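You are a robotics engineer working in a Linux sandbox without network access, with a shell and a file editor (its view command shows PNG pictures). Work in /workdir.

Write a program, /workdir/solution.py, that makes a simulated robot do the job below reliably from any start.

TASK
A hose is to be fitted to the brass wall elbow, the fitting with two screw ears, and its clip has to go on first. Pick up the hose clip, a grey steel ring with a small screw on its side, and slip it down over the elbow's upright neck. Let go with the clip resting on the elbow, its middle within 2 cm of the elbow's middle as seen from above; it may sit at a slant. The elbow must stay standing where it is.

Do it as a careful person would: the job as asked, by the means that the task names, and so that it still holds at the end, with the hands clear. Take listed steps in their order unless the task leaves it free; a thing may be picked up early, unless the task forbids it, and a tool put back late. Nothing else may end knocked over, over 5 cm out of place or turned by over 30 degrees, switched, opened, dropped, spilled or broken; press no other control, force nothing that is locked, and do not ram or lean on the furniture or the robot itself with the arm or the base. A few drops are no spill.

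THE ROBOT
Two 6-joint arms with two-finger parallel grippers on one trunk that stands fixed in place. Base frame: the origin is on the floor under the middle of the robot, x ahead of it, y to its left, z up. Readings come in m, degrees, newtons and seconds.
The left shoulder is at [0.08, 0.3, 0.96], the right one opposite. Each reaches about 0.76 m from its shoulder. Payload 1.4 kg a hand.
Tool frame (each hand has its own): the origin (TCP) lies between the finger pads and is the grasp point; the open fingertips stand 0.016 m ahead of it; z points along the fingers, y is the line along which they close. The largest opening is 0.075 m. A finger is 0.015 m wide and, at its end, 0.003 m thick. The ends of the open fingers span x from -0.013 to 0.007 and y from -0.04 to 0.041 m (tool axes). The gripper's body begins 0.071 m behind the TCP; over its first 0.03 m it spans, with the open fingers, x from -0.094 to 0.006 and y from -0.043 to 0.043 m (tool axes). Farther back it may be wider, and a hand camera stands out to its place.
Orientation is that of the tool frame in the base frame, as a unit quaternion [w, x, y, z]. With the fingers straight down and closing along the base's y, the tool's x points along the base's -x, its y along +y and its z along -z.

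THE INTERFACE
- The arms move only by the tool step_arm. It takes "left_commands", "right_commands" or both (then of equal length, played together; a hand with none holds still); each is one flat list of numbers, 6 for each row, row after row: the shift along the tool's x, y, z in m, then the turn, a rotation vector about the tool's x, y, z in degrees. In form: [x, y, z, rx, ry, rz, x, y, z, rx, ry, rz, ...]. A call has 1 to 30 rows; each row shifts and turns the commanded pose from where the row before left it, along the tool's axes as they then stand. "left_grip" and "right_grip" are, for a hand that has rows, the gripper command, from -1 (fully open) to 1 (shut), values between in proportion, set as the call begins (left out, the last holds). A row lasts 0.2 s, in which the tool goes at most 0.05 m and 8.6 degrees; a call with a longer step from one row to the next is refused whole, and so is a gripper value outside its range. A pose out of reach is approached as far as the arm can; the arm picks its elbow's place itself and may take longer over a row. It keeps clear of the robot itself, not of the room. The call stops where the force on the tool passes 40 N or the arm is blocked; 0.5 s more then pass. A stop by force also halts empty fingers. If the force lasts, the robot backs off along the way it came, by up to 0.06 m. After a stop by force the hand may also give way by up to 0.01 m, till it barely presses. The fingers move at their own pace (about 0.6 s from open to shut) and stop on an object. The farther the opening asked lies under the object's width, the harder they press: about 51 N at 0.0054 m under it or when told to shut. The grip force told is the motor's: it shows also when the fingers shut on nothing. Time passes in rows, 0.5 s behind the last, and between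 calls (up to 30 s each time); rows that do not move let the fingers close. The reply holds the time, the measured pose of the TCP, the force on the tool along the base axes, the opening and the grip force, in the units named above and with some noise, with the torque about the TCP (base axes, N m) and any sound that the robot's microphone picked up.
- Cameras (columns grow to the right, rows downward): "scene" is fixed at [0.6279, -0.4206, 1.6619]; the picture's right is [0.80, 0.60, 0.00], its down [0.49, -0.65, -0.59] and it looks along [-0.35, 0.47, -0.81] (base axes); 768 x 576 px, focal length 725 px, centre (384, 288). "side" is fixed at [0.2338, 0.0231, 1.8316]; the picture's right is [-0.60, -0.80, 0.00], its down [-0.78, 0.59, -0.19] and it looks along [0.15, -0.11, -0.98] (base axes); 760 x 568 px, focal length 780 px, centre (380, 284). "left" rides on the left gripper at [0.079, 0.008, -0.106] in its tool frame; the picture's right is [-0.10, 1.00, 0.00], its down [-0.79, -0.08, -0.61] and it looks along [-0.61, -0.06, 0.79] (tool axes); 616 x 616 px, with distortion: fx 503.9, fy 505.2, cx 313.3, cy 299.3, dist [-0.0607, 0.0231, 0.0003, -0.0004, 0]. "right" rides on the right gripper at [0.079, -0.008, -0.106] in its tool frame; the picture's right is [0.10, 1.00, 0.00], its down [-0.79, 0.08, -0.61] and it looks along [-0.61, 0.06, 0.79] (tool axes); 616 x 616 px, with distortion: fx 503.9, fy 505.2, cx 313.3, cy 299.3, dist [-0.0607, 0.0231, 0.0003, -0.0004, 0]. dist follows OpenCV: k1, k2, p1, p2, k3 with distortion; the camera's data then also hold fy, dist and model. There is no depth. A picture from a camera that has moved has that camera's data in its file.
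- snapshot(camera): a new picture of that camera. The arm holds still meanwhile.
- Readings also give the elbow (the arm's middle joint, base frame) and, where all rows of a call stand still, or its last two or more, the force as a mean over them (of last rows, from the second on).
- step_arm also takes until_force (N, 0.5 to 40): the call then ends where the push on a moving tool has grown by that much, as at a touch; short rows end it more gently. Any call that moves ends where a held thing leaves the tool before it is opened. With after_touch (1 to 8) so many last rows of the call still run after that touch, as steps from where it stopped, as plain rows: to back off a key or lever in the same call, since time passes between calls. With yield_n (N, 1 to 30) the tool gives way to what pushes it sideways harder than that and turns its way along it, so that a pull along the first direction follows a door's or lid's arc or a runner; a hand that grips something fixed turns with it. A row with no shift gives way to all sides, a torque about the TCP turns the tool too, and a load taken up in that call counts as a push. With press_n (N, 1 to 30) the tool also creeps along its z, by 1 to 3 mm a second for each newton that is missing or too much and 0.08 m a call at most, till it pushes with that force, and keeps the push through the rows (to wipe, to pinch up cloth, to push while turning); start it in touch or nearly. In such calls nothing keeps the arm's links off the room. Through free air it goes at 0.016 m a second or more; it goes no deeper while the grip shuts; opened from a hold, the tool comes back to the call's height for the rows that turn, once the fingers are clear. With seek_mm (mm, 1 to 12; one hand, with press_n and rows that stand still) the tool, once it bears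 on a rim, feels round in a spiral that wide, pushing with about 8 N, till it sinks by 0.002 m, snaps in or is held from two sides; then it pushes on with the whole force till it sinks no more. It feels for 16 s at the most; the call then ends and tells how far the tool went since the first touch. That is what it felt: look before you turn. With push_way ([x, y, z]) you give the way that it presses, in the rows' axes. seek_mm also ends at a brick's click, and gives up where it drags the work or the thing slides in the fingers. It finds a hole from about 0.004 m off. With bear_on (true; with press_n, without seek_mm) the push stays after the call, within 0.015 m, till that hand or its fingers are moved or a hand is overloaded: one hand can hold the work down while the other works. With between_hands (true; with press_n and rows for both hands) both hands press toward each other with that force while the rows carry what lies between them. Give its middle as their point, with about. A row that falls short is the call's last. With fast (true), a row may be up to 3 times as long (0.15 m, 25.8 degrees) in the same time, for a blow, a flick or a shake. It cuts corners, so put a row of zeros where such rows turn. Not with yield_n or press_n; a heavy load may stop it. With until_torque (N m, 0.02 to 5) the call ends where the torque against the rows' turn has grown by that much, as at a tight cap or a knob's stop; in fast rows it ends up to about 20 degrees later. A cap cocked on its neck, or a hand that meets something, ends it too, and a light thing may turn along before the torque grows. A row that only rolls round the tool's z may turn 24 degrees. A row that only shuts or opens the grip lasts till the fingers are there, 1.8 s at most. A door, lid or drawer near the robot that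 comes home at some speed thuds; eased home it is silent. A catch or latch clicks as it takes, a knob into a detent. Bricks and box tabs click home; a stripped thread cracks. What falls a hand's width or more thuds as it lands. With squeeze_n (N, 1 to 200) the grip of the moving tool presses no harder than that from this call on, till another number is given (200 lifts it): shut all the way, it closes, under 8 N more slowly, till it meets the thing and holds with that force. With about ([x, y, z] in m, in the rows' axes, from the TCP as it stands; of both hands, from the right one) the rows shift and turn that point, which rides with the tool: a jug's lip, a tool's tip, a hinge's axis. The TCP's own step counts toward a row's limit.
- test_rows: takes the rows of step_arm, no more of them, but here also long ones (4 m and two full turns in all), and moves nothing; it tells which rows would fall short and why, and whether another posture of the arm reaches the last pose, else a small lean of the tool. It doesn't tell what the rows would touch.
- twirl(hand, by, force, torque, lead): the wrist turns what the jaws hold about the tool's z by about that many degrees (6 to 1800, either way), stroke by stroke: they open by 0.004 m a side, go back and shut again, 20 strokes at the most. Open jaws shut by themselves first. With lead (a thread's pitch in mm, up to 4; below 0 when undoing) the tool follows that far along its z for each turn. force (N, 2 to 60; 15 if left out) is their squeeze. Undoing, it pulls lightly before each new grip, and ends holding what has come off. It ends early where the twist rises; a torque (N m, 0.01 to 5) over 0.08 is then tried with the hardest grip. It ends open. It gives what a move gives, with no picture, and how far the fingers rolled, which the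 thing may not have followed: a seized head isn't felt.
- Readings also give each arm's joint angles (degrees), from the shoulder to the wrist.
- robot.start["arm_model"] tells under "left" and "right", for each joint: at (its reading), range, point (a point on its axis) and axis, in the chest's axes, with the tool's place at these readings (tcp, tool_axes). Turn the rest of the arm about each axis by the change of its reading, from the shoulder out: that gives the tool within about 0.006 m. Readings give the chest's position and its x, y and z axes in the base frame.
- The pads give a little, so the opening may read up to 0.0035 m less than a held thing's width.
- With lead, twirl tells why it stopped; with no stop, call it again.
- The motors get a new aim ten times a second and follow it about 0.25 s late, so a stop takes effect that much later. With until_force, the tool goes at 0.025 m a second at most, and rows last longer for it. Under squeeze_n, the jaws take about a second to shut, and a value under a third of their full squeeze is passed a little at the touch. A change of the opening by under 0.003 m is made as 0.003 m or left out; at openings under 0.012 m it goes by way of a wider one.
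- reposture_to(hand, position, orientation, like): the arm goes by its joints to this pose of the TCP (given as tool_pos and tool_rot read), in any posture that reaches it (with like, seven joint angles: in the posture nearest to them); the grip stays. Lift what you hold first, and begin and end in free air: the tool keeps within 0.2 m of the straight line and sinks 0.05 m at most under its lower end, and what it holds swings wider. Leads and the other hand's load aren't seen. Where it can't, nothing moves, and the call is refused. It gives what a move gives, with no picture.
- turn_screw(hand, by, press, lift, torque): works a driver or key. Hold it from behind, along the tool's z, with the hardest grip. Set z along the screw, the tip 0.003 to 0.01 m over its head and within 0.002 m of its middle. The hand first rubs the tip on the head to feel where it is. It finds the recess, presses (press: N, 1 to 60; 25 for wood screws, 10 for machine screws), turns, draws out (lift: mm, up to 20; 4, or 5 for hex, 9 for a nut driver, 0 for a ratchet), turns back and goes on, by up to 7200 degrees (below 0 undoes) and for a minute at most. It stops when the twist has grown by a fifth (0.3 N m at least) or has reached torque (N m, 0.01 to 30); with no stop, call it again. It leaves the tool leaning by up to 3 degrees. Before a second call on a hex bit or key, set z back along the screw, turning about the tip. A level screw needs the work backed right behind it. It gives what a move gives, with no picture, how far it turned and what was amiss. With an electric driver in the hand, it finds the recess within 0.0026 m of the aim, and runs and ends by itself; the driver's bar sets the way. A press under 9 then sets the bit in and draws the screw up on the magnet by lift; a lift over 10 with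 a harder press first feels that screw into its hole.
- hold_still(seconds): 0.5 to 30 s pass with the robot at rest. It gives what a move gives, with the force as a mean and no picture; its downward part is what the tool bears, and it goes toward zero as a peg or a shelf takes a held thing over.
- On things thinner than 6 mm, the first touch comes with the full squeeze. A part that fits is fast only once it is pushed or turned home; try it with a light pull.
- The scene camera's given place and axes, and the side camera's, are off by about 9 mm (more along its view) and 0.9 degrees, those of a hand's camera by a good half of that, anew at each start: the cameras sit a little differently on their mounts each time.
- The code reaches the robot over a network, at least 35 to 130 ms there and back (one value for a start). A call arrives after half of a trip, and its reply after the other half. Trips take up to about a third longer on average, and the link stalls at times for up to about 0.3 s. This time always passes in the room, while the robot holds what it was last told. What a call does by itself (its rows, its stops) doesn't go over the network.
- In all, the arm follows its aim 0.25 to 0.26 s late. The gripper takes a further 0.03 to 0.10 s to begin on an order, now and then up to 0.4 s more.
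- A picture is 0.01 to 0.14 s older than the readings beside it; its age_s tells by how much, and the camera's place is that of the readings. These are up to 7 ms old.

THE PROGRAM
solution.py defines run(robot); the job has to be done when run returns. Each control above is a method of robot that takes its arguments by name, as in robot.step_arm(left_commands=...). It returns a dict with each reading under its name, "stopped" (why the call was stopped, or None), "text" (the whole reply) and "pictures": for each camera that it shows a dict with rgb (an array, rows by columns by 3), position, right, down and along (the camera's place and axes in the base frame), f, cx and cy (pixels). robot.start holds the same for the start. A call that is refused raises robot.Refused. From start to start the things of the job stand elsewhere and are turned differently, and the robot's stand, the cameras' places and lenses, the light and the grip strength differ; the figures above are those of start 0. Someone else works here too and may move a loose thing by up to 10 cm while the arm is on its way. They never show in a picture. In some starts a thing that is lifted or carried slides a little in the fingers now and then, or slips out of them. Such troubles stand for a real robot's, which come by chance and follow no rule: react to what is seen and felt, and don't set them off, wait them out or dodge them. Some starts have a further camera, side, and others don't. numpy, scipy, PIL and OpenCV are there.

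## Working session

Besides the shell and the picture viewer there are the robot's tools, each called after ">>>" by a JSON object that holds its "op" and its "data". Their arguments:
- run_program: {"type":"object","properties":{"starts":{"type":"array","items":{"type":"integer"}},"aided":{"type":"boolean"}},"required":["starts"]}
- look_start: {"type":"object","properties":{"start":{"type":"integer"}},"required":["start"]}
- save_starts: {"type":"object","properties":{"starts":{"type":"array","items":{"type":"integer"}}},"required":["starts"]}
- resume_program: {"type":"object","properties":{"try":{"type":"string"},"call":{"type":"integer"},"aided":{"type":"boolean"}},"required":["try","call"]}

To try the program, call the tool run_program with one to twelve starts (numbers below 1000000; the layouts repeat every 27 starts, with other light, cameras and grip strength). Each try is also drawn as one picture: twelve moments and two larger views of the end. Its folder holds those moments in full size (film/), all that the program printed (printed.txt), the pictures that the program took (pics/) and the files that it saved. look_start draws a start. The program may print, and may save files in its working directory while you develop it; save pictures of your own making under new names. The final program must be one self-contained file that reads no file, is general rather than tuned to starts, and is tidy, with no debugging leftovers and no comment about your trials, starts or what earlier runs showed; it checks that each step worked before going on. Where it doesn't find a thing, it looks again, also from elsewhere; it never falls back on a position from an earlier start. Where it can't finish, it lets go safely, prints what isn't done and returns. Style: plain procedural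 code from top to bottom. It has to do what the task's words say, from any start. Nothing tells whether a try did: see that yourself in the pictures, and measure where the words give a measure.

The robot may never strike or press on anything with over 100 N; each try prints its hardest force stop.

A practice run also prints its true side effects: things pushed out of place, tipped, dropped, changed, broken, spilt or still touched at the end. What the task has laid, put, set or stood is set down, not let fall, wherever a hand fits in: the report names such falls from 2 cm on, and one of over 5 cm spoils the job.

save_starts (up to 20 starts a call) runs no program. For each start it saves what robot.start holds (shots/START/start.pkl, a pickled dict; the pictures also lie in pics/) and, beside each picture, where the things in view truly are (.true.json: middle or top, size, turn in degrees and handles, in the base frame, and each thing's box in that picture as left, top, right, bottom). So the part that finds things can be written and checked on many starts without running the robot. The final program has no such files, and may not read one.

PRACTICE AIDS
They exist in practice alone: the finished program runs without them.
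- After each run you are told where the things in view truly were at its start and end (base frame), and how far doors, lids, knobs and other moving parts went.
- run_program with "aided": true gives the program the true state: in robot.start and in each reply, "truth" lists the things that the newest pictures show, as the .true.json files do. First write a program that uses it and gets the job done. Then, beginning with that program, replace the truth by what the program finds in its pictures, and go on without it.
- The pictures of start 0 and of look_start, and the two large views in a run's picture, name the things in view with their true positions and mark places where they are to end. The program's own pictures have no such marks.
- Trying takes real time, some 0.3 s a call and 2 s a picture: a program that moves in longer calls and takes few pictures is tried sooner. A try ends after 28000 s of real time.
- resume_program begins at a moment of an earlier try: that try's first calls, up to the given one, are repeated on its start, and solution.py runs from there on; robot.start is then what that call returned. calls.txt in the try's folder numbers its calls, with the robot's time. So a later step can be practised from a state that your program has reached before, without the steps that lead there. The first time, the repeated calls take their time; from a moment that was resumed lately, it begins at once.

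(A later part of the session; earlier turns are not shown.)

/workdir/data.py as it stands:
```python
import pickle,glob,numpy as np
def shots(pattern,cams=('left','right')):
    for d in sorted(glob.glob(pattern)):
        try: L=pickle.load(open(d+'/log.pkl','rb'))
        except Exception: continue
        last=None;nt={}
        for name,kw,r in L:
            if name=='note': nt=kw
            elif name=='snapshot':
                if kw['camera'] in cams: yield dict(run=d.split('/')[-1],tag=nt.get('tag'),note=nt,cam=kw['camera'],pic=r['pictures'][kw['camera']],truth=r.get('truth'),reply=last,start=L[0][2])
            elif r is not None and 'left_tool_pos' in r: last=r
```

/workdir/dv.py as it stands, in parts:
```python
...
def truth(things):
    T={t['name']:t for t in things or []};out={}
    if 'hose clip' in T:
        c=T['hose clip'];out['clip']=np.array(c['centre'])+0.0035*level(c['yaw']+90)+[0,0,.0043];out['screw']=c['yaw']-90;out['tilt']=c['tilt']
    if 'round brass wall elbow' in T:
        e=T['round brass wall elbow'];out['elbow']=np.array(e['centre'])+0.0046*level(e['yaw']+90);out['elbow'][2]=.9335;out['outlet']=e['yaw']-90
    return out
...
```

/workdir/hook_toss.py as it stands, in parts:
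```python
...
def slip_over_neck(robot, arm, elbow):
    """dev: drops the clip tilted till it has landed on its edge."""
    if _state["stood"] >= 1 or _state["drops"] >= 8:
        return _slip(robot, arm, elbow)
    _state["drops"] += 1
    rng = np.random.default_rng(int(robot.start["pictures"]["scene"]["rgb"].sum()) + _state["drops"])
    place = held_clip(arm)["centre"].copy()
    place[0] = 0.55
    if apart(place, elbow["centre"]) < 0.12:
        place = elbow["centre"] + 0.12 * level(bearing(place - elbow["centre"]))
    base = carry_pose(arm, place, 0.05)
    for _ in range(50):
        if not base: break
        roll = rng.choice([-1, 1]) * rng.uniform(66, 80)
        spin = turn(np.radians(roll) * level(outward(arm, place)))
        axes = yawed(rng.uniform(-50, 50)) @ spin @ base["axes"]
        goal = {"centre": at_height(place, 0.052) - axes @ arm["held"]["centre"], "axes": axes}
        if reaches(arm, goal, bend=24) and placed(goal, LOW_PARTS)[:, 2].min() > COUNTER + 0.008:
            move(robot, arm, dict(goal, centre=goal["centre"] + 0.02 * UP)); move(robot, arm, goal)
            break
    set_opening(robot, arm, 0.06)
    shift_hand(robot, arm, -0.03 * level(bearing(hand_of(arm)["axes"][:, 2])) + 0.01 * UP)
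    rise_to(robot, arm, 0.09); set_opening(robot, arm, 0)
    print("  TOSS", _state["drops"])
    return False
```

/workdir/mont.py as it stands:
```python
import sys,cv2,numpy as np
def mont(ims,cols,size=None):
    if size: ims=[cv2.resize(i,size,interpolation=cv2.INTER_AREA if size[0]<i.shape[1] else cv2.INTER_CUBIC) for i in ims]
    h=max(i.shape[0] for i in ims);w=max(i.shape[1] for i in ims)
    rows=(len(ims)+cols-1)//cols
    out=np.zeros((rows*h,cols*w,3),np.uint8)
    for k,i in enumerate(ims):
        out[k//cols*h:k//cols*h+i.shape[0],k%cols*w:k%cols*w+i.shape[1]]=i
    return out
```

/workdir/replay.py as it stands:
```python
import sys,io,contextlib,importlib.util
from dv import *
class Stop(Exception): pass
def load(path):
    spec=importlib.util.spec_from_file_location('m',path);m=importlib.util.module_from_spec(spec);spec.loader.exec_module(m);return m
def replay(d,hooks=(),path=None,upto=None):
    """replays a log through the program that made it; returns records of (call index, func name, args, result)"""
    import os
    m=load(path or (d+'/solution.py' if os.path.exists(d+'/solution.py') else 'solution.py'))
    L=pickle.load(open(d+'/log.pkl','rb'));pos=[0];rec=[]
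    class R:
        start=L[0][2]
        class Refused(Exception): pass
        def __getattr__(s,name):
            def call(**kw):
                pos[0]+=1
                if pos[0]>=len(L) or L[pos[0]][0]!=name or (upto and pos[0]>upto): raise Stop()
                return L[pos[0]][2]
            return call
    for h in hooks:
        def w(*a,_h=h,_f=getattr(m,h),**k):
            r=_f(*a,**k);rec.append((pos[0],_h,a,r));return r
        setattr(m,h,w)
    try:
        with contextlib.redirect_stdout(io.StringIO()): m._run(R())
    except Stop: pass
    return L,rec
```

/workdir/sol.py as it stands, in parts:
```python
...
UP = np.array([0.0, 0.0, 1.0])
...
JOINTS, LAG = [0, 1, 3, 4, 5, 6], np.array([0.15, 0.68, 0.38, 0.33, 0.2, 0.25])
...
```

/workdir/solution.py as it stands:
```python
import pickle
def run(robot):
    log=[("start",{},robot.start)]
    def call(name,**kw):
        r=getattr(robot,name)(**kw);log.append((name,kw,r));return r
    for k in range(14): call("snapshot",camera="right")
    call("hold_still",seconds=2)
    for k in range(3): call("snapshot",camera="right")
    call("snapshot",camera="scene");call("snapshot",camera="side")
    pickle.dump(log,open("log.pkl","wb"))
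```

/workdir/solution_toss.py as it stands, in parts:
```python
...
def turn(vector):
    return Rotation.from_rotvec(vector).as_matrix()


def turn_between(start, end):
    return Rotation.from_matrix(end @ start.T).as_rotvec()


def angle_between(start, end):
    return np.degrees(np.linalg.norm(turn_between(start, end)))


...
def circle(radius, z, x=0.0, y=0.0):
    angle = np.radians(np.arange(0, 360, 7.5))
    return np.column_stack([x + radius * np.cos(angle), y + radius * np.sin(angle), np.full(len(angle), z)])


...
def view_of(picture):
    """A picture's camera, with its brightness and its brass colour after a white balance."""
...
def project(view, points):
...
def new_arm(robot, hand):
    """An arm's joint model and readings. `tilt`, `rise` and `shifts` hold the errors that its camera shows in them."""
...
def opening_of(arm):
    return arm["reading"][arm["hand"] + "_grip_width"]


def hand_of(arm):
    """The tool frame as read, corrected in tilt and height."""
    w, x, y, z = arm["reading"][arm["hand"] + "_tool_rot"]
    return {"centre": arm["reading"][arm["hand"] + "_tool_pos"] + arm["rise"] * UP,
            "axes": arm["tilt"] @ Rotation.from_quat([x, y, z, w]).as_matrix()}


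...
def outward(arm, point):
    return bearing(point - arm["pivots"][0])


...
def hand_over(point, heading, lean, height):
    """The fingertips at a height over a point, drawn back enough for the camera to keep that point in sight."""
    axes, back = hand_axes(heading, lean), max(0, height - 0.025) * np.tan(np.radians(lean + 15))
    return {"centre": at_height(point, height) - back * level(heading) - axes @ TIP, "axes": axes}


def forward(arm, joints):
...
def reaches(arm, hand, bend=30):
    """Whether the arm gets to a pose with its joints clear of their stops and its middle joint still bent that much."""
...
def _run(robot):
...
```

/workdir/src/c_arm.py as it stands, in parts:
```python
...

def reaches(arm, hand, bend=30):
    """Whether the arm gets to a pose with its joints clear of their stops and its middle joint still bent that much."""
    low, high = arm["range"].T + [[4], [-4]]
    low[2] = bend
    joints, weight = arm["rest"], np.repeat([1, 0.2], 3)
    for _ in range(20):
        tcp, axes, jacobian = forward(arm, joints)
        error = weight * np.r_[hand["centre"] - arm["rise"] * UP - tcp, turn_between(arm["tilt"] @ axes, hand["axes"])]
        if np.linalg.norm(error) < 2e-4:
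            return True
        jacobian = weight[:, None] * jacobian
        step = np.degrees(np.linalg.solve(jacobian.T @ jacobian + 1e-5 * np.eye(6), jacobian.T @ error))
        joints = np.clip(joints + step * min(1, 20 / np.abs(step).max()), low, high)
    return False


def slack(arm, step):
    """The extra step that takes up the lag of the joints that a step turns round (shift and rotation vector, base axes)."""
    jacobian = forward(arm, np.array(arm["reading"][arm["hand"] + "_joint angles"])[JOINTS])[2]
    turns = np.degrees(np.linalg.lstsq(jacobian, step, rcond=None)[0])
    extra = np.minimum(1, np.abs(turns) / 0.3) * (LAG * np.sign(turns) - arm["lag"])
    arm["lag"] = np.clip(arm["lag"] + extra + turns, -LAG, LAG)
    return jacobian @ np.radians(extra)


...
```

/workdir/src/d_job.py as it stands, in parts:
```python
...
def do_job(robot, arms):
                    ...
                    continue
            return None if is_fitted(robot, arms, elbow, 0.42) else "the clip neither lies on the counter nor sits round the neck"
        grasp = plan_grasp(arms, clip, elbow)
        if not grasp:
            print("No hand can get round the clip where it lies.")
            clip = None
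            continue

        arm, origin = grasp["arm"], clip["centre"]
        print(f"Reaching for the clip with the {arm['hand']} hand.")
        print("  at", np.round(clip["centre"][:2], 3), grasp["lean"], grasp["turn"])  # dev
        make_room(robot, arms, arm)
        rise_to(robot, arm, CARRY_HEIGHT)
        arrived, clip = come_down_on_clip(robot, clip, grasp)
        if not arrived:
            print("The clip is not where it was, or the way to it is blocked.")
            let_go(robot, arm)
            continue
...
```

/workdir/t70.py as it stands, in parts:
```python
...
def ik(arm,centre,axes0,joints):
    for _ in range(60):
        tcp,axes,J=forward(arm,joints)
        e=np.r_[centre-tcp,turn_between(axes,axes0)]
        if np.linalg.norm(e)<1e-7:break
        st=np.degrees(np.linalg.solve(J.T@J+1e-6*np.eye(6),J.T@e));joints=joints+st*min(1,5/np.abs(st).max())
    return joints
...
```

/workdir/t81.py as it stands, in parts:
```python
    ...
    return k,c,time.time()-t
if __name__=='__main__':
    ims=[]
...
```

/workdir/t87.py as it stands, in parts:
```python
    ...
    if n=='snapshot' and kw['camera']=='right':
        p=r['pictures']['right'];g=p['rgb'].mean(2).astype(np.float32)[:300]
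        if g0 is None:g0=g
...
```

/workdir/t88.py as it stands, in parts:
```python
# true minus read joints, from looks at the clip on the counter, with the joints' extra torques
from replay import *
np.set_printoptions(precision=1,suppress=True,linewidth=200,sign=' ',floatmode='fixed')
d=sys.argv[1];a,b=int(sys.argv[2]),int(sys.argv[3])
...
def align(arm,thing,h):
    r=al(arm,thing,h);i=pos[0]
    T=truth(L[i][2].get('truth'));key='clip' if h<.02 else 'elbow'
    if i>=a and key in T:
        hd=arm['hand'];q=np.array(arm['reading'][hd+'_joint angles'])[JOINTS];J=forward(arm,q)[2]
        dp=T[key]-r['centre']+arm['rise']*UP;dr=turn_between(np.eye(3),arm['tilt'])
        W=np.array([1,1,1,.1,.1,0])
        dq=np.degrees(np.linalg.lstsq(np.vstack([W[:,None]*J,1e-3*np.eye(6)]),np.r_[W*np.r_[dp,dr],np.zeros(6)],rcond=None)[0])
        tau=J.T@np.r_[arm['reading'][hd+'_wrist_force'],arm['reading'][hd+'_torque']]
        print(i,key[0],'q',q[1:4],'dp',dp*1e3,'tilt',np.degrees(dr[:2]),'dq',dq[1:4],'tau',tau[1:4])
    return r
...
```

```bash
cd /workdir && export OMP_NUM_THREADS=1; python - <<'E'
s=open('t88.py').read()
s=s.replace("        print(i,key[0]","""        tcp,ax,_=forward(arm,q)
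        def bend(c,A):
            j=ik(arm,c,A,q.copy());e=forward(arm,j)[0]-c
            return j[1:4],np.linalg.norm(e)*1e3
        print(i,key[0],'q',q[1:4],'dp',dp*1e3,'tilt',np.degrees(dr[:2]),'true q',*bend(tcp+dp,arm['tilt']@ax),'usual',*bend(tcp+[0,0,-.024],turn(np.radians([1,12,0]))@ax))
        if 0: print(i,key[0]""")
s=s.replace("from replay import *","from replay import *\nfrom t70 import ik")
open('t89.py','w').write(s)
E
python t89.py runs/025_start233 0 215 | cut -c1-190; python - <<'E'
import pickle,numpy as np
L=pickle.load(open('/workdir/runs/025_start233/log.pkl','rb'))
print(L[0][2]['arm_model']['right'])
print([ (i,L[i][2]['right_elbow']) for i in (11,13,42,49,59)])
E
```

```text
7 e q [  7.4  86.6  63.3] dp [ -2.8  -4.7 -12.6] tilt [  0.1  11.5] true q [ 17.5  75.8  75.4] 5.999738182599397e-06 usual [ 18.3  77.4  73.4] 1.1991460647592732e-06
10 c q [ 17.5  73.8  55.8] dp [  2.4  -3.4 -20.9] tilt [  2.1  12.6] true q [ 31.4  55.2  72.9] 6.387709648338664e-08 usual [ 29.8  58.5  70.7] 1.1433636967108857e-06
12 c q [ 21.1  75.2  51.6] dp [  1.8  -9.7 -22.5] tilt [  2.0  12.7] true q [ 34.5  56.8  68.8] 5.2951935974814854e-08 usual [ 33.5  58.9  67.3] 1.763099035563361e-05
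14 c q [ 26.8  71.8  48.8] dp [  0.3  -8.8 -23.3] tilt [  2.1  12.7] true q [ 40.8  51.4  67.5] 1.4385139598980497e-06 usual [ 40.2  52.6  66.4] 1.7351383152756248e-07
16 c q [ 29.7  72.9  44.7] dp [ -1.4  -7.1 -23.3] tilt [  2.2  12.7] true q [ 43.4  52.4  63.9] 2.7735567262096237e-06 usual [ 43.3  52.9  63.0] 3.342116629732959e-07
19 c q [ 31.1  73.3  43.0] dp [ -1.8  -6.9 -23.4] tilt [  2.2  12.6] true q [ 44.5  53.0  62.1] 1.5632634520718014e-06 usual [ 44.7  52.9  61.6] 9.81134643008003e-07
21 c q [ 31.3  74.3  41.5] dp [ -2.1  -6.7 -23.6] tilt [  2.3  12.7] true q [ 44.6  54.1  60.7] 1.1700971931481405e-06 usual [ 44.8  54.1  60.1] 3.636382831188546e-07
23 c q [ 31.2  76.2  40.1] dp [ -2.7  -6.2 -25.0] tilt [  2.3  12.7] true q [ 44.1  57.2  58.6] 1.3535943940097234e-07 usual [ 44.4  56.6  58.4] 1.7679756486696845e-07
39 c q [ 33.5  48.7  59.7] dp [ -8.9 -10.4 -40.3] tilt [  2.0  11.9] true q [ 44.7  34.7  74.0] 4.907633397433978e-06 usual [ 51.8  18.7  83.1] 10.103444606445834
41 c q [ 40.3  45.8  57.4] dp [ -6.4 -16.6 -31.0] tilt [  1.3  11.1] true q [ 56.5  18.7  78.6] 3.940784356968479e-05 usual [ 57.8  15.8  80.9] 12.787394055695117
43 c q [ 47.1  39.4  55.9] dp [-18.3 -13.8 -46.7] tilt [  0.8  13.3] true q [ 65.1  10.6  79.6] 1.4982547175378067 usual [ 63.9   9.4  78.8] 16.673480291329465
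50 c q [ 35.8  51.9  51.2] dp [  7.1 -17.4  -8.7] tilt [ 1.9  7.6] true q [ 51.5  22.0  72.1] 5.511927511164454e-07 usual [ 58.0  11.9  80.8] 7.214334968706232
56 c q [ 37.5  45.4  61.5] dp [ -9.2 -10.2 -31.9] tilt [  2.4  10.3] true q [ 48.4  30.3  75.6] 1.5765919786857544e-05 usual [ 55.6  15.4  84.5] 12.33965702571387
58 c q [ 41.3  42.5  60.4] dp [ -8.1 -16.7 -32.5] tilt [  1.3  11.1] true q [ 59.0  12.7  82.8] 0.5383053303559749 usual [ 58.7  12.5  83.4] 14.16468644939381
60 c q [ 48.5  37.3  57.7] dp [-23.3 -14.2 -58.2] tilt [  0.5  15.1] true q [ 67.2   9.4  81.5] 1.507460658854581 usual [ 60.3  17.3  75.0] 16.684200579399892
73 c q [ 38.6  34.0  67.0] dp [-18.2 -10.4 -70.4] tilt [  1.9  15.4] true q [ 47.8  29.1  77.8] 2.444716039826268e-07 usual [ 51.2  14.0  84.1] 16.845382548342915
79 c q [ 32.2  43.3  60.5] dp [ -5.3  -9.9 -37.5] tilt [  1.8  10.3] true q [ 42.5  29.9  73.6] 5.5935102661561815e-06 usual [ 49.9  13.3  83.8] 12.872811178839358
81 c q [ 41.6  41.1  62.3] dp [ -9.5 -17.4 -32.8] tilt [  1.5  11.4] true q [ 59.3  11.3  84.9] 1.6187002659981506 usual [ 59.0  11.1  85.1] 14.509344444433173
83 c q [ 47.1  40.6  56.7] dp [-14.5 -15.1 -32.1] tilt [ 0.4  9.7] true q [ 55.0  29.8  68.8] 1.167212584104902e-06 usual [ 64.0  10.6  79.5] 15.843682357955073
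86 c q [ 39.1  44.6  65.4] dp [-13.5  -5.9 -26.0] tilt [ 1.5  9.2] true q [ 47.1  34.2  76.9] 1.1265920579786048e-07 usual [ 57.5  14.6  88.0] 12.789887500778644
88 c q [ 40.8  49.0  60.0] dp [-12.5  -5.2 -25.7] tilt [ 1.5  9.1] true q [ 49.0  38.2  71.5] 6.588796281449244e-08 usual [ 64.2   9.0  88.2] 11.690385274868644
91 c q [ 46.3  44.0  59.1] dp [-16.2  -6.0 -27.0] tilt [ 1.6  9.0] true q [ 53.7  34.4  70.1] 6.178046225710574e-05 usual [ 64.2  14.0  81.9] 15.973833299599033
93 c q [ 46.5  47.5  56.9] dp [-14.1  -6.5 -26.3] tilt [ 1.6  9.1] true q [ 55.0  35.9  68.9] 2.5784039152932447e-07 usual [ 64.5  17.5  79.9] 13.711780546971422
95 c q [ 43.8  52.1  52.4] dp [-10.5  -9.1 -25.9] tilt [ 1.5  8.8] true q [ 52.4  40.1  64.4] 1.4667848486283895e-07 usual [ 66.7  12.1  81.1] 9.829146068839925
97 c q [ 42.0  55.9  51.0] dp [ -9.2  -9.1 -25.9] tilt [ 1.5  9.1] true q [ 50.9  43.7  63.2] 1.1087156284035175e-07 usual [ 65.1  15.9  79.7] 4.634447648470308
99 c q [ 42.0  56.4  49.9] dp [ -9.0  -9.0 -23.8] tilt [ 1.4  8.9] true q [ 50.8  43.9  62.4] 1.5820339671194536e-07 usual [ 65.0  16.4  78.7] 4.091349463881978
101 c q [ 42.2  57.2  49.5] dp [ -8.7  -8.9 -25.3] tilt [ 1.5  9.1] true q [ 51.3  44.5  62.0] 1.649910419995733e-07 usual [ 65.2  17.2  78.3] 3.08690497043582
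103 c q [ 42.2  57.8  48.8] dp [ -8.7  -8.4 -25.2] tilt [ 1.5  9.0] true q [ 51.1  45.5  61.1] 9.869293409266253e-08 usual [ 65.2  17.8  77.6] 2.3467263570404926
118 c q [ 31.8  48.3  67.5] dp [ -4.7  12.5 -26.2] tilt [-0.7 11.0] true q [ 49.5  20.3  88.9] 4.415838576542048e-05 usual [ 50.8  18.3  90.5] 8.739140387109195
120 c q [ 37.2  51.0  61.8] dp [ -7.3  11.8 -22.9] tilt [  0.1  10.6] true q [ 51.6  28.3  80.6] 1.6277433975664828e-06 usual [ 60.8  11.0  90.1] 8.394093655610966
122 c q [ 42.6  46.8  57.6] dp [-10.4   6.9 -26.1] tilt [-0.1 10.3] true q [ 58.2  20.9  78.1] 2.373338520393116e-06 usual [ 60.5  16.8  80.8] 13.47679079296963
125 c q [ 43.4  47.2  56.6] dp [-10.7   5.3 -26.4] tilt [-0.3 10.4] true q [ 59.0  21.4  77.1] 1.5796780266156248e-06 usual [ 61.3  17.2  79.9] 13.555244240845902
127 c q [ 46.2  46.3  54.5] dp [-11.9   4.0 -26.5] tilt [-0.4 10.2] true q [ 62.5  18.6  76.0] 7.549835897866078e-05 usual [ 63.8  16.3  77.7] 14.493619104787504
129 c q [ 46.4  49.1  52.6] dp [-11.1   3.3 -27.0] tilt [-0.3 10.3] true q [ 60.9  25.4  72.0] 1.0882782410246668e-05 usual [ 69.1   9.1  81.3] 14.05057139864498
131 c q [ 45.9  50.9  51.0] dp [-10.3   2.8 -27.0] tilt [-0.4 10.5] true q [ 60.4  27.4  70.5] 5.265474210316202e-06 usual [ 68.6  10.9  79.9] 12.098017361339053
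133 c q [ 45.8  50.3  51.2] dp [-10.2   3.0 -27.0] tilt [-0.3 10.3] true q [ 60.2  26.7  70.6] 6.32976912695663e-06 usual [ 68.4  10.3  80.0] 12.567325593980096
135 c q [ 45.3  52.3  50.3] dp [ -9.4   2.7 -26.3] tilt [-0.4 10.4] true q [ 59.4  29.4  69.4] 1.4072138831588821e-06 usual [ 68.0  12.3  79.3] 10.773688248768813
150 c q [ 26.0  57.1  63.1] dp [  3.5   5.4 -22.7] tilt [  0.5  12.8] true q [ 50.3  17.1  91.7] 1.7081652362824422 usual [ 43.7  29.9  84.6] 5.290447420472454e-07
152 c q [ 26.8  68.0  51.9] dp [  1.2   7.8 -22.8] tilt [  0.4  12.8] true q [ 43.1  43.4  73.0] 6.598047141098083e-07 usual [ 41.3  47.0  70.5] 9.333020225593104e-06
154 c q [ 32.8  64.8  47.5] dp [ -0.3   4.7 -24.1] tilt [  0.3  12.8] true q [ 50.5  36.3  71.1] 7.278137512630667e-07 usual [ 49.1  38.9  69.1] 1.1094494435832562e-05
157 c q [ 34.2  65.8  46.0] dp [ -1.6   2.1 -22.9] tilt [  0.3  12.8] true q [ 51.5  37.7  69.7] 3.783011426043548e-07 usual [ 50.4  40.0  67.6] 7.013579784865578e-06
159 c q [ 37.4  61.1  46.8] dp [ -2.4   0.9 -24.7] tilt [  0.2  12.9] true q [ 57.8  26.5  73.9] 1.823140975049216e-05 usual [ 56.9  28.2  72.2] 1.930176546119434e-06
161 c q [ 37.5  62.9  45.8] dp [ -3.2   0.3 -26.5] tilt [  0.0  12.9] true q [ 55.8  33.0  70.4] 4.842166690226526e-06 usual [ 55.7  32.7  69.8] 6.310084116642742e-06
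163 c q [ 37.4  64.1  44.0] dp [ -2.7   0.1 -24.8] tilt [  0.0  12.8] true q [ 55.2  34.6  68.5] 2.5749356701293243e-06 usual [ 54.9  35.2  67.4] 1.2880801201253864e-06
165 c q [ 37.5  65.6  43.1] dp [ -3.2   0.8 -25.8] tilt [-0.0 13.0] true q [ 54.6  37.7  66.8] 2.803464702199326e-07 usual [ 54.3  38.1  65.8] 1.6133839873834086e-07
167 c q [ 37.6  66.3  42.2] dp [ -2.8   1.1 -24.0] tilt [  0.0  12.9] true q [ 54.6  38.2  66.2] 3.551147027711208e-07 usual [ 54.1  39.3  64.7] 6.36306109957862e-08
169 c q [ 36.8  67.8  40.2] dp [ -2.9   1.4 -26.6] tilt [  0.1  13.0] true q [ 53.0  41.6  63.1] 2.3682346080311562e-05 usual [ 52.6  42.1  62.1] 4.74775389191138e-06
184 c q [ 30.1  52.7  61.3] dp [ -0.2  14.8 -26.0] tilt [  0.3  11.6] true q [ 50.7  18.7  86.2] 3.351734031984673e-06 usual [ 53.7  12.7  89.7] 3.7841189093604544
186 c q [ 39.3  47.4  60.4] dp [ -9.6  14.4 -33.0] tilt [  0.8  12.6] true q [ 58.1  17.4  84.2] 2.597717484651477 usual [ 57.6  17.4  83.6] 12.287695675797533
188 c q [ 47.0  38.5  60.2] dp [-20.6  12.5 -39.8] tilt [  0.8  12.8] true q [ 65.3   9.1  84.1] 3.2511610338524974 usual [ 59.5  18.5  77.5] 18.223472556247533
195 c q [ 39.0  45.5  61.3] dp [ -1.5   9.9 -13.2] tilt [-0.1  8.5] true q [ 55.7  15.5  83.0] 5.400537102764429 usual [ 57.1  15.5  84.3] 13.006821990625447
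197 c q [ 40.7  43.3  63.9] dp [-11.1  10.6 -29.7] tilt [  0.5  12.0] true q [ 59.1  13.3  87.5] 5.11404571618265 usual [ 58.9  13.3  86.6] 14.465469567887487
199 c q [ 48.3  38.2  60.9] dp [-19.1  11.2 -32.4] tilt [  0.5  11.3] true q [ 61.1  18.6  79.0] 2.694491106645938 usual [ 60.8  18.2  77.9] 17.45154254792369
206 c q [ 39.5  44.3  61.5] dp [ -1.7  10.2 -12.7] tilt [-0.1  7.9] true q [ 56.1  14.3  82.8] 4.5821869882760256 usual [ 57.6  14.3  84.5] 13.941380979094662
208 c q [ 38.9  53.0  54.5] dp [ -5.4  11.9 -27.4] tilt [  0.4  11.4] true q [ 56.5  24.2  77.1] 1.697106268155304e-05 usual [ 62.1  13.0  83.3] 7.687754222367579
211 c q [ 42.8  49.5  50.6] dp [ -7.5  10.9 -29.6] tilt [  0.2  11.3] true q [ 65.5   9.5  79.2] 1.3472074819556783 usual [ 65.3   9.5  79.6] 12.672582907774554
213 c q [ 43.3  51.3  49.1] dp [ -7.5   9.3 -28.4] tilt [  0.3  11.4] true q [ 64.3  14.5  76.2] 0.07414257644517987 usual [ 65.8  11.3  78.2] 11.212808238257761
215 c q [ 45.0  48.6  49.5] dp [ -8.7   9.3 -29.0] tilt [  0.3  11.3] true q [ 62.6  18.6  73.1] 2.6637647455152536 usual [ 62.5  18.6  73.5] 14.835170268735128
{'at': [0.35, 7.73, 0.0, 118.55, 53.12, 90.11, -0.42], 'range': [[-148.0, 173.0], [-88.0, 118.0], [0.0, 0.0], [2.0, 175.0], [-88.0, 88.0], [2.0, 178.0], [-118.0, 118.0]], 'point': [[0.06, -0.3, -0.0409], [0.08, -0.2999, 0.0], [0.08, -0.2999, 0.0], [0.1155, -0.2996, 0.2616], [0.3485, -0.2982, 0.165], [0.3888, -0.298, 0.0914], [0.3496, -0.2983, 0.0557]], 'axis': [[0.0, 0.0, 1.0], [-0.0061, 1.0, 0.0], [0.0, 0.0, 0.0], [-0.0061, 1.0, 0.0], [-0.0061, 1.0, 0.0], [-0.9999, -0.0061, -0.0104], [0.0104, -0.0018, -0.9999]], 'slides': [False, False, False, False, False, False, False], 'tcp': [0.307, -0.2991, -0.0757], 'tool_axes': [[-0.9999, -0.0134, -0.0104], [-0.0133, 0.9999, -0.002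], [0.0104, -0.0018, -0.9999]]}
[(11, [0.174, -0.283, 1.2059]), (13, [0.1978, -0.2799, 1.1961]), (42, [0.2679, -0.2511, 1.1398]), (49, [0.2281, -0.253, 1.174]), (59, [0.2719, -0.2481, 1.1351])]
```

```bash
cd /workdir && export OMP_NUM_THREADS=1; cat > t90.py <<'E'
# collects every align step of runs into aligns.pkl
from replay import *
import glob,os
from multiprocessing import Pool
def one(d):
    if os.path.exists(d+'/aligns.pkl'): return
    m=load(d+'/solution.py');L=pickle.load(open(d+'/log.pkl','rb'));pos=[0];out=[]
    class R:
        start=L[0][2]
        class Refused(Exception): pass
        def __getattr__(s,name):
            def call(**kw):
                pos[0]+=1
                if pos[0]>=len(L) or L[pos[0]][0]!=name: raise Stop()
                return L[pos[0]][2]
            return call
    al=m.align
    def align(arm,thing,h):
        r=al(arm,thing,h);i=pos[0];hd=arm['hand']
        T=truth(L[i][2].get('truth'));key='clip' if h<.02 else 'elbow'
        out.append(dict(i=i,key=key,hand=hd,q=np.array(arm['reading'][hd+'_joint angles'])[JOINTS],pose=m.hand_of(arm),tilt=arm['tilt'],rise=arm['rise'],
            dp=T[key]-r['centre']+arm['rise']*UP if key in T else None,score=thing['score'],held=arm['reading'][hd+'_grip_width']<.055))
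        return r
    m.align=align;m.print=lambda *a:0
    try: m._run(R())
    except Stop: pass
    except Exception as e: print(d,repr(e))
    S={k:v for k,v in L[0][2].items() if k not in('truth',)}
    S['pictures']={h:dict(S['pictures'][h],rgb=S['pictures'][h]['rgb'][:8,:8]) for h in('left','right')}
    pickle.dump((S,out),open(d+'/aligns.pkl','wb'))
if __name__=='__main__':
    Pool(2).map(one,sorted(d for p in sys.argv[1:] for d in glob.glob('runs/'+p) if os.path.exists(d+'/log.pkl')),1)
E
time timeout 570 python t90.py '02[0345]_*' '01[35678]_*'; ls runs/*/aligns.pkl | wc -l
```

```text
26
real	9m30.012s
user	0m0.295s
sys	0m0.053s
```

```bash
cd /workdir && export OMP_NUM_THREADS=1; pgrep -fa t90; pkill -f t90.py; sleep 1; python t90.py '02[0345]_*' '01[35678]_*'; ls runs/*/aligns.pkl | wc -l
```

```text
Still running in the background as job /tmp/bash_jobs.1000/75af7d162415 (pid 8502).
```

```bash
cd /workdir && export OMP_NUM_THREADS=1; ls runs/*/aligns.pkl | wc -l; ls -d runs/02[0345]_* runs/01[35678]_* | wc -l; cat /tmp/bash_jobs.1000/75af7d162415/stdout; cat > t91.py <<'E'
from dv import *
import glob,sys
from t70 import ik
np.set_printoptions(precision=1,suppress=True,linewidth=200,sign=' ',floatmode='fixed')
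rows=[]
for f in sorted(glob.glob('runs/*/aligns.pkl'),key=lambda f:(int(f.split('start')[1].split('/')[0])%27,f)):
    S,A=pickle.load(open(f,'rb'))
    class R: start=S
    arms={h:new_arm(R,h) for h in('left','right')}
    n=int(f.split('start')[1].split('/')[0]);prev=None;bs=[]
    for a in A:
        arm=arms[a['hand']];j=ik(arm,a['pose']['centre'],a['pose']['axes'],a['q'].copy());e=np.linalg.norm(forward(arm,j)[0]-a['pose']['centre'])
        a['bend']=j[2] if e<1e-4 else 10-e*1e3
        if prev and prev['hand']==a['hand'] and prev['key']==a['key'] and np.abs(prev['q']-a['q']).max()<12:
            rows.append((f[5:-11],a['i'],a['key'],a['q'][2],a['bend'],min(a['bend'],prev['bend']),(a['rise']-prev['rise'])*1e3,angle_between(a['tilt'],prev['tilt'])))
        prev=a
    if not A: continue
    E=[a for a in A if a['key']=='elbow' and a['held']]
    t=np.median([np.degrees(turn_between(np.eye(3),a['tilt'])) for a in A],axis=0)
    print(n%27,f[5:-11],'tilt',t[:2],'rise %.0f'%np.median([a['rise']*1e3 for a in A]),'min read %.0f true %.0f'%(min(a['q'][2] for a in A),min(a['bend'] for a in A)),'fit: read %.0f true %.0f'%(np.median([a['q'][2] for a in E]),np.median([a['bend'] for a in E])) if E else '')
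X=np.array([r[3:] for r in rows])
for lo,hi in[(-50,15),(15,20),(20,25),(25,30),(30,35),(35,45),(45,60),(60,150)]:
    k=(X[:,2]>=lo)&(X[:,2]<hi)
    if k.any():print(lo,hi,k.sum(),'rise jump',np.percentile(abs(X[k,3]),[50,90,100]),'tilt jump',np.percentile(X[k,4],[50,90,100]))
E
python t91.py
```

```text
71
72
0 015_start0 tilt [ 0.9  0.5] rise -4 min read 42 true 34 fit: read 59 true 52
0 017_start54 tilt [ 1.3  0.5] rise -3 min read 42 true 32 fit: read 47 true 38
1 015_start1 tilt [ 2.7  0.1] rise 1 min read 42 true 45 fit: read 98 true 96
1 017_start55 tilt [ 2.0 -0.3] rise 2 min read 36 true 40 fit: read 78 true 76
2 015_start2 tilt [ 0.8  1.5] rise -0 min read 31 true 30 fit: read 64 true 60
2 017_start56 tilt [-0.4  2.4] rise -1 min read 34 true 14 fit: read 85 true 83
3 015_start3 tilt [-0.1  3.5] rise -8 min read 39 true 22 fit: read 50 true 41
3 018_start57 tilt [ 0.3  4.1] rise -8 min read 39 true 9 fit: read 50 true 38
4 017_start58 tilt [-2.2  5.1] rise -8 min read 31 true 4 fit: read 105 true 101
4 023_start220 tilt [-1.5  3.1] rise -6 min read 38 true 36 fit: read 107 true 104
5 015_start5 tilt [-2.6  2.3] rise -14 min read 39 true 28 fit: read 50 true 44
5 018_start59 tilt [-2.5  2.6] rise -7 min read 34 true 8 fit: read 43 true 31
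5 023_start221 tilt [-2.8  2.9] rise -8 min read 41 true 31 fit: read 64 true 57
6 017_start60 tilt [-0.3  2.4] rise 0 min read 30 true 5 fit: read 56 true 54
6 023_start222 tilt [-0.4  1.6] rise 1 min read 32 true 3 fit: read 56 true 52
7 017_start61 tilt [-3.4  0.8] rise -5 min read 40 true 27 fit: read 64 true 59
7 023_start223 tilt [-1.8  0.5] rise -5 min read 24 true 4 fit: read 36 true 17
7 024_start223 tilt [-4.4  0.5] rise -5 min read 35 true 9 fit: read 43 true 34
8 023_start224 tilt [ 0.8  0.1] rise 1 min read 42 true 36 fit: read 74 true 74
9 018_start63 tilt [-0.1  2.5] rise -2 min read 37 true 24 
9 020_start63 tilt [-0.1  3.0] rise -5 min read 25 true 0 fit: read 32 true 4
9 023_start225 tilt [ 1.0  4.3] rise -4 min read 43 true 31 
10 023_start226 tilt [-0.4 -1.8] rise 2 min read 41 true 44 fit: read 52 true 54
11 017_start65 tilt [ 3.0  4.3] rise -4 min read 36 true 22 fit: read 37 true 25
11 020_start200 tilt [ 1.1  3.3] rise -6 min read 38 true 27 fit: read 60 true 56
11 023_start227 tilt [ 0.6  2.9] rise -10 min read 33 true 9 fit: read 48 true 44
12 017_start66 tilt [-1.0  0.1] rise -4 min read 29 true 6 fit: read 38 true 28
12 020_start201 tilt [-0.4  1.8] rise -4 min read 40 true 28 fit: read 55 true 49
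12 023_start228 tilt [ 0.9  1.9] rise -3 min read 38 true 27 fit: read 42 true 33
13 016_start40 tilt [-1.6  0.3] rise -1 min read 39 true 31 fit: read 47 true 42
13 020_start202 tilt [-0.9  1.0] rise -1 min read 27 true 7 fit: read 38 true 29
13 023_start229 tilt [-2.1  0.7] rise -1 min read 22 true 6 fit: read 41 true 38
14 016_start41 tilt [-0.9  2.3] rise -3 min read 39 true 26 fit: read 78 true 74
14 020_start203 tilt [-1.6  2.4] rise -2 min read 35 true 4 fit: read 76 true 71
14 024_start230 tilt [-2.5  2.0] rise -3 min read 28 true 6 fit: read 73 true 67
15 013_start15 tilt [-4.1  1.5] rise -9 min read 38 true 49 
15 015_start15 tilt [ 0.7 -0.2] rise 1 min read 33 true 34 fit: read 48 true 49
15 016_start42 tilt [-0.1 -2.5] rise 1 min read 20 true 34 fit: read 36 true 38
15 020_start204 tilt [-0.1 -0.4] rise 2 min read 18 true 33 fit: read 34 true 35
15 025_start231 tilt [ 0.1 -1.8] rise 3 min read 21 true 5 fit: read 26 true 22
16 013_start16 tilt [-1.6 -0.1] rise 3 min read 33 true 9 fit: read 58 true 58
16 015_start16 tilt [-1.4 -0.0] rise 3 min read 30 true 31 fit: read 87 true 89
16 016_start43 tilt [-0.4  0.4] rise 3 min read 43 true 30 fit: read 56 true 55
16 020_start205 tilt [-1.2 -0.0] rise 2 min read 17 true 2 fit: read 56 true 57
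16 024_start16 tilt [-0.4  1.9] rise 1 min read 39 true 41 fit: read 51 true 55
16 024_start205 tilt [-0.5  2.3] rise 2 min read 19 true 3 fit: read 55 true 56
16 025_start232 tilt [-0.7 -0.1] rise -0 min read 20 true 2 fit: read 35 true 37
17 013_start17 tilt [  0.2  11.5] rise -24 min read 69 true 51 fit: read 101 true 90
17 016_start44 tilt [-0.3 12.2] rise -24 min read 72 true 50 fit: read 102 true 92
17 020_start71 tilt [-0.3 11.4] rise -23 min read 73 true 54 fit: read 101 true 88
18 013_start18 tilt [-1.4  0.7] rise -3 min read 39 true 30 fit: read 65 true 63
18 016_start45 tilt [-2.4  2.3] rise -2 min read 28 true 8 fit: read 37 true 23
18 020_start207 tilt [-1.5  1.1] rise -4 min read 38 true 33 fit: read 69 true 67
18 024_start207 tilt [-1.5  1.3] rise -3 min read 41 true 28 fit: read 63 true 59
18 025_start234 tilt [-0.6  3.0] rise -2 min read 27 true 3 fit: read 68 true 65
19 013_start19 tilt [-2.0 -1.9] rise 2 min read 60 true 62 fit: read 63 true 64
19 020_start208 tilt [-3.0 -1.6] rise 2 min read 60 true 61 fit: read 64 true 64
20 013_start20 tilt [-1.1 -0.9] rise 3 min read 44 true 43 fit: read 60 true 59
20 018_start74 tilt [ 1.3 -0.7] rise 2 min read 46 true 46 fit: read 54 true 53
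20 020_start209 tilt [-0.6 -1.1] rise 3 min read 47 true 48 fit: read 56 true 57
20 024_start209 tilt [-0.8 -1.4] rise 2 min read 49 true 50 fit: read 56 true 57
21 013_start21 tilt [-0.1 -0.2] rise -0 min read 30 true 23 fit: read 41 true 38
21 020_start210 tilt [ 0.2  0.3] rise -0 min read 39 true 35 fit: read 48 true 47
22 013_start22 tilt [-1.6  1.8] rise -2 min read 69 true 68 fit: read 94 true 91
22 018_start76 tilt [ 1.7  5.6] rise -8 min read 27 true -7 fit: read 70 true 61
23 013_start23 tilt [ 1.3  1.2] rise -1 min read 32 true 26 fit: read 42 true 38
23 015_start23 tilt [ 3.4  1.9] rise -1 min read 37 true 34 fit: read 38 true 35
24 013_start24 tilt [ 0.6 -3.3] rise 6 min read 44 true 56 fit: read 93 true 94
25 013_start25 tilt [ 2.4 -0.6] rise 0 min read 66 true 69 fit: read 86 true 85
25 018_start79 tilt [ 2.9 -2.8] rise 0 min read 54 true 57 fit: read 88 true 86
26 013_start26 tilt [ 1.1 -2.4] rise 3 min read 26 true 32 fit: read 54 true 57
-50 15 76 rise jump [  0.6   1.5  10.5] tilt jump [ 0.2  0.8  7.4]
15 20 9 rise jump [ 0.5  1.1  1.8] tilt jump [ 0.2  0.3  0.4]
20 25 40 rise jump [ 0.3  1.3  6.4] tilt jump [ 0.2  0.6  1.2]
25 30 57 rise jump [ 0.5  1.3  1.7] tilt jump [ 0.2  0.5  1.4]
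30 35 110 rise jump [ 0.4  1.1  1.9] tilt jump [ 0.2  0.4  1.2]
35 45 230 rise jump [ 0.4  1.1  2.3] tilt jump [ 0.2  0.7  2.3]
45 60 366 rise jump [  0.3   0.9  11.8] tilt jump [ 0.2  0.6  4.1]
60 150 614 rise jump [ 0.2  1.1  9.7] tilt jump [ 0.1  0.7  5.7]
```

```bash
cd /workdir && export OMP_NUM_THREADS=1; cat > t92.py <<'E'
from dv import *
from t70 import ik
L0=pickle.load(open('runs/025_start233/log.pkl','rb'));L=pickle.load(open('runs/026_start233/log.pkl','rb'))
class R: start=L0[0][2]
arm=new_arm(R,'right')
def skel(q):
    axes,shift,P=np.eye(3),np.zeros(3),[]
    for p,own in zip(arm['pivots'],turn(arm['spindles']*np.radians(q-arm['rest'])[:,None])):
        P.append(axes@p+shift);shift,axes=shift+axes@(p-own@p),axes@own
    return np.array(P[1:]+[axes@arm['tcp']+shift])
ims=[]
q=np.array(L[15][2]['right_joint angles'])[JOINTS]
for i in(19,20):
    cam=L[i][1]['camera'];p=L[i][2]['pictures'][cam];v=view_of(p);im=p['rgb'][:568,:760,::-1].copy()
    for qq,col in((q,(0,255,0)),(np.r_[q[0],67.2,9.4,81.5,q[4:]],(0,0,255))):
        px=np.int32(project(v,skel(qq)));cv2.polylines(im,[px],False,col,1,cv2.LINE_AA)
        for x in px: cv2.circle(im,tuple(map(int,x)),3,col,-1)
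    ims.append(im)
cv2.imwrite('v/a.png',np.hstack(ims))
E
python t92.py
```

```text
(no output)
```

View /workdir/v/a.png

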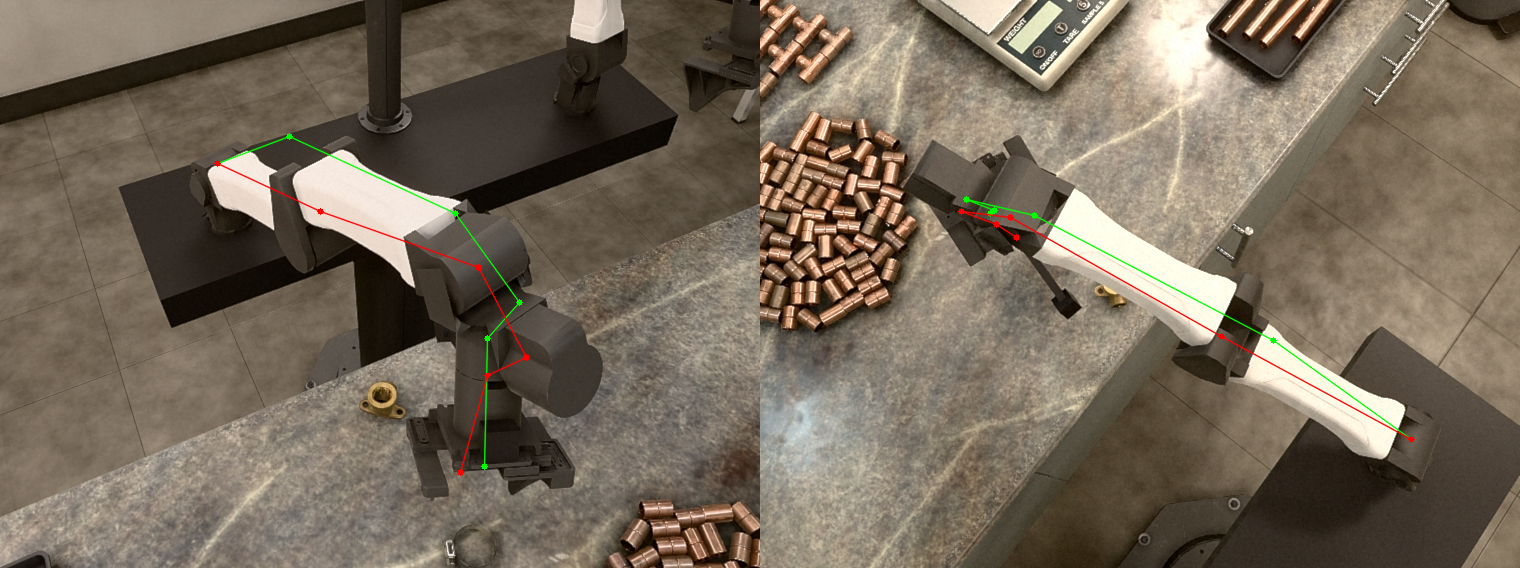

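```bash
cd /workdir && export OMP_NUM_THREADS=1; cat /tmp/bash_jobs.1000/75af7d162415/stdout; ls runs/025_start233; cat > t93.py <<'E'
from dv import *
import glob,sys
np.set_printoptions(precision=1,suppress=True,linewidth=200,sign=' ',floatmode='fixed')
for f in sorted(glob.glob('runs/*/aligns.pkl'),key=lambda f:(int(f.split('start')[1].split('/')[0])%27,f)):
    S,A=pickle.load(open(f,'rb'))
    class R: start=S
    arms={h:new_arm(R,h) for h in('left','right')}
    n=int(f.split('start')[1].split('/')[0])
    E=[a for a in A if a['key']=='elbow' and a['dp'] is not None]
    if not E: continue
    L=pickle.load(open(f.replace('aligns','log'),'rb'))
    a=E[0];T=truth(L[a['i']][2]['truth']);e=T['elbow']-a['dp']*[1,1,0]
    H=[x for x in E if x['held']];hand=(H or E)[-1]['hand']
    C=[x for x in A if x['hand']==hand]
    if not C: continue
    arm=dict(arms[hand],tilt=C[0]['tilt'],rise=C[0]['rise']);true=arms[hand]
    def least(rule):
        for lean in range(22,56,3):
            h=hand_over(e,outward(arm,e),lean,0);h['centre']=h['centre']+.048*UP
            if rule(h):return lean
    r=[least(lambda h:reaches(arm,h))]+[least(lambda h:reaches(arm,h) and reaches(true,h,b)) for b in(16,22,30)]
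    if r[-1]!=22: print(n%27,f[5:-11],hand[0],'tilt',np.degrees(turn_between(np.eye(3),arm['tilt']))[:2],'dp',a['dp']*1e3,'dp fit',H and H[-1]['dp']*1e3,r)
E
python t93.py
```

```text
calls.txt
film
film.png
log.pkl
pics
printed.txt
solution.py
trace.txt
0 015_start0 r tilt [ 1.2  0.2] dp [ 0.7 -0.8 -0.4] dp fit [ 0.4 -4.5 -5.6] [25, 25, 25, 25]
0 017_start54 r tilt [ 1.6  0.6] dp [ 0.1 -1.0  0.3] dp fit [ 2.1 -5.1 -5.4] [25, 25, 25, 25]
3 015_start3 l tilt [-0.5  3.7] dp [-0.5  4.1 -4.8] dp fit [-2.4  1.3 -8.7] [31, 31, 31, 34]
3 018_start57 l tilt [ 0.2  4.1] dp [-0.0  3.7 -3.6] dp fit [-0.9  1.9 -7.9] [31, 31, 31, 34]
5 015_start5 r tilt [-2.2  2.9] dp [-5.3 -6.2 -9.1] dp fit [ -3.8  -7.5 -14.4] [34, 34, 37, 37]
5 018_start59 r tilt [-2.0  2.8] dp [-0.4 -1.7 -3.2] dp fit [ 0.6 -5.2 -7.7] [31, 34, 34, 34]
5 023_start221 r tilt [-2.3  3.1] dp [ 0.1 -0.7 -3.0] dp fit [ 0.9 -5.7 -8.7] [31, 34, 34, 34]
8 023_start224 r tilt [ 0.9  1.6] dp [ -4.8 -11.0   6.5] dp fit [-3.7 -0.0  1.1] [25, 25, 25, 25]
9 018_start63 l tilt [-0.1  2.5] dp [-0.5  0.0 -1.7] dp fit [] [28, 28, 28, 28]
9 020_start63 l tilt [-0.1  2.5] dp [-0.7  0.2 -1.4] dp fit [-2.3  1.6 -4.4] [28, 28, 28, 28]
9 023_start225 l tilt [-0.3  2.9] dp [-0.9  1.1 -1.5] dp fit [] [25, 28, 28, 28]
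10 023_start226 r tilt [ 0.9 -3.6] dp [ -2.8 -12.7   8.3] dp fit [-4.3  5.6  1.8] [25, 25, 25, 25]
11 017_start65 r tilt [ 3.5  4.2] dp [ 0.2  2.3  1.2] dp fit [ 0.2 -6.3 -5.3] [40, 40, 40, 40]
11 020_start200 r tilt [ 3.6  4.1] dp [-0.4  3.5  1.2] dp fit [-1.3 -3.7 -6.5] [40, 40, 40, 40]
11 023_start227 r tilt [ 3.9  1.9] dp [ 0.2  3.1  0.1] dp fit [ -3.0  -4.0 -11.2] [43, 43, 43, 43]
12 017_start66 r tilt [-1.1  2.0] dp [ 1.9 -4.1 -1.0] dp fit [ 1.4 -5.6 -4.4] [25, 25, 25, 25]
12 020_start201 r tilt [-0.5  2.4] dp [ 2.2 -4.1 -0.7] dp fit [ 1.3 -4.9 -4.2] [25, 25, 25, 25]
12 023_start228 r tilt [-1.3  1.8] dp [ 2.0 -5.0 -0.9] dp fit [ 0.5 -4.6 -4.2] [25, 25, 25, 25]
13 016_start40 r tilt [-2.5  1.5] dp [ 2.0 -6.8  5.3] dp fit [-1.5 -1.3 -2.4] [34, 37, 37, 37]
13 020_start202 r tilt [-2.4  1.5] dp [ 0.8 -6.9  5.7] dp fit [-1.8 -0.8 -1.6] [34, 37, 37, 37]
13 023_start229 r tilt [-2.6  1.3] dp [ 1.9 -6.6  5.7] dp fit [-1.9 -1.1 -1.8] [34, 37, 37, 37]
15 015_start15 r tilt [ 0.2 -4.6] dp [ 3.3  5.7 -0.9] dp fit [-4.6  4.7  0.8] [37, 37, 37, 37]
15 016_start42 r tilt [ 0.1 -4.7] dp [ 3.4  9.0 -0.1] dp fit [-4.6  5.2  0.8] [37, 37, 37, 37]
15 020_start204 r tilt [-0.1 -4.8] dp [ 2.7  8.1 -0.8] dp fit [-5.0  5.4  1.5] [37, 37, 37, 37]
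15 025_start231 r tilt [ 0.1 -4.0] dp [ 2.8  7.3 -1.4] dp fit [-2.1  3.6  1.0] [37, 37, 37, 37]
16 013_start16 l tilt [-1.4 -0.2] dp [-4.5 -0.3 -2.0] dp fit [-3.9  1.2  3.5] [37, 37, 37, 37]
16 015_start16 l tilt [-1.4 -0.2] dp [-4.0 -0.2 -1.7] dp fit [-1.8 -0.5  1.6] [37, 37, 37, 37]
16 016_start43 l tilt [-0.4  0.2] dp [ 0.6  6.4  5.2] dp fit [-2.9  1.2  2.5] [34, 34, 34, 34]
16 020_start205 l tilt [-1.1 -0.1] dp [ 8.9 -2.8  3.2] dp fit [-1.4 -0.1  2.2] [31, 31, 31, 31]
16 024_start16 l tilt [-1.3 -0.2] dp [-3.9 -0.5 -1.9] dp fit [-2.8  1.6  2.3] [37, 37, 37, 37]
16 024_start205 l tilt [-1.1 -0.1] dp [ 8.9 -2.6  3.4] dp fit [-2.0 -1.2  1.8] [31, 31, 31, 31]
16 025_start232 l tilt [-1.3 -0.0] dp [ 4.1  2.9  2.8] dp fit [-1.0 -1.4  1.2] [34, 34, 34, 34]
18 013_start18 r tilt [-1.7  2.5] dp [ 1.7 -3.0  3.6] dp fit [ 1.2 -4.9 -3.5] [22, 25, 25, 25]
18 016_start45 r tilt [-2.0  3.2] dp [ 1.0 -3.2  4.8] dp fit [ 2.0 -3.6 -3.8] [22, 25, 25, 25]
18 020_start207 r tilt [-1.6  3.0] dp [ 2.7 -4.9  4.1] dp fit [-0.1 -4.9 -3.8] [22, 25, 25, 25]
18 024_start207 r tilt [-1.6  3.0] dp [ 2.1 -4.3  3.8] dp fit [ 0.1 -3.6 -2.9] [22, 25, 25, 25]
18 025_start234 r tilt [-1.8  2.8] dp [ 1.5 -3.6  3.7] dp fit [ 0.6 -4.6 -2.6] [22, 25, 25, 25]
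21 013_start21 l tilt [-0.5  0.7] dp [ 0.3  0.1  1.9] dp fit [ 0.0  2.2  0.2] [28, 28, 28, 31]
21 020_start210 l tilt [-0.3  0.9] dp [ 1.6  0.2  0.7] dp fit [-0.3  3.3 -0.2] [28, 28, 28, 31]
26 013_start26 r tilt [ 1.9 -4.0] dp [ 1.6  0.1  3.0] dp fit [-3.3  7.2  1.6] [43, 43, 43, 43]
```

```bash
cd /workdir && pkill -f t90.py; python - <<'E'
p='src/c_arm.py';s=open(p).read()
a=s.index('def reaches(arm, hand, bend=30):');b=s.index('def slack(')
s=s[:a]+'''def has_posture(arm, hand, bend):
    """Whether the joint model gets to a pose with its joints clear of their stops and its middle joint still bent that much."""
    low, high = arm["range"].T + [[4], [-4]]
    low[2] = bend
    joints, weight = arm["rest"], np.repeat([1, 0.2], 3)
    for _ in range(20):
        tcp, axes, jacobian = forward(arm, joints)
        error = weight * np.r_[hand["centre"] - tcp, turn_between(axes, hand["axes"])]
        if np.linalg.norm(error) < 2e-4:
            return True
        jacobian = weight[:, None] * jacobian
        step = np.degrees(np.linalg.solve(jacobian.T @ jacobian + 1e-5 * np.eye(6), jacobian.T @ error))
        joints = np.clip(joints + step * min(1, 20 / np.abs(step).max()), low, high)
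    return False


def reaches(arm, hand, bend=30):
    """Whether a pose is within reach both as it truly is and as the arm reads it."""
    as_read = {"centre": hand["centre"] - arm["rise"] * UP, "axes": arm["tilt"].T @ hand["axes"]}
    return has_posture(arm, hand, bend) and has_posture(arm, as_read, bend)


'''+s[b:]
open(p,'w').write(s)
p='src/d_job.py';s=open(p).read()
s=s.replace('''        arm, origin = grasp["arm"], clip["centre"]
''','''        arm, origin = grasp["arm"], clip["centre"]
''')
open(p,'w').write(s)
E
sed -i 's/_state\["drops"\] >= 8/_state["drops"] >= 2/' hook_toss.py; ./build.sh hook_toss.py
```

```text
(no output)
```

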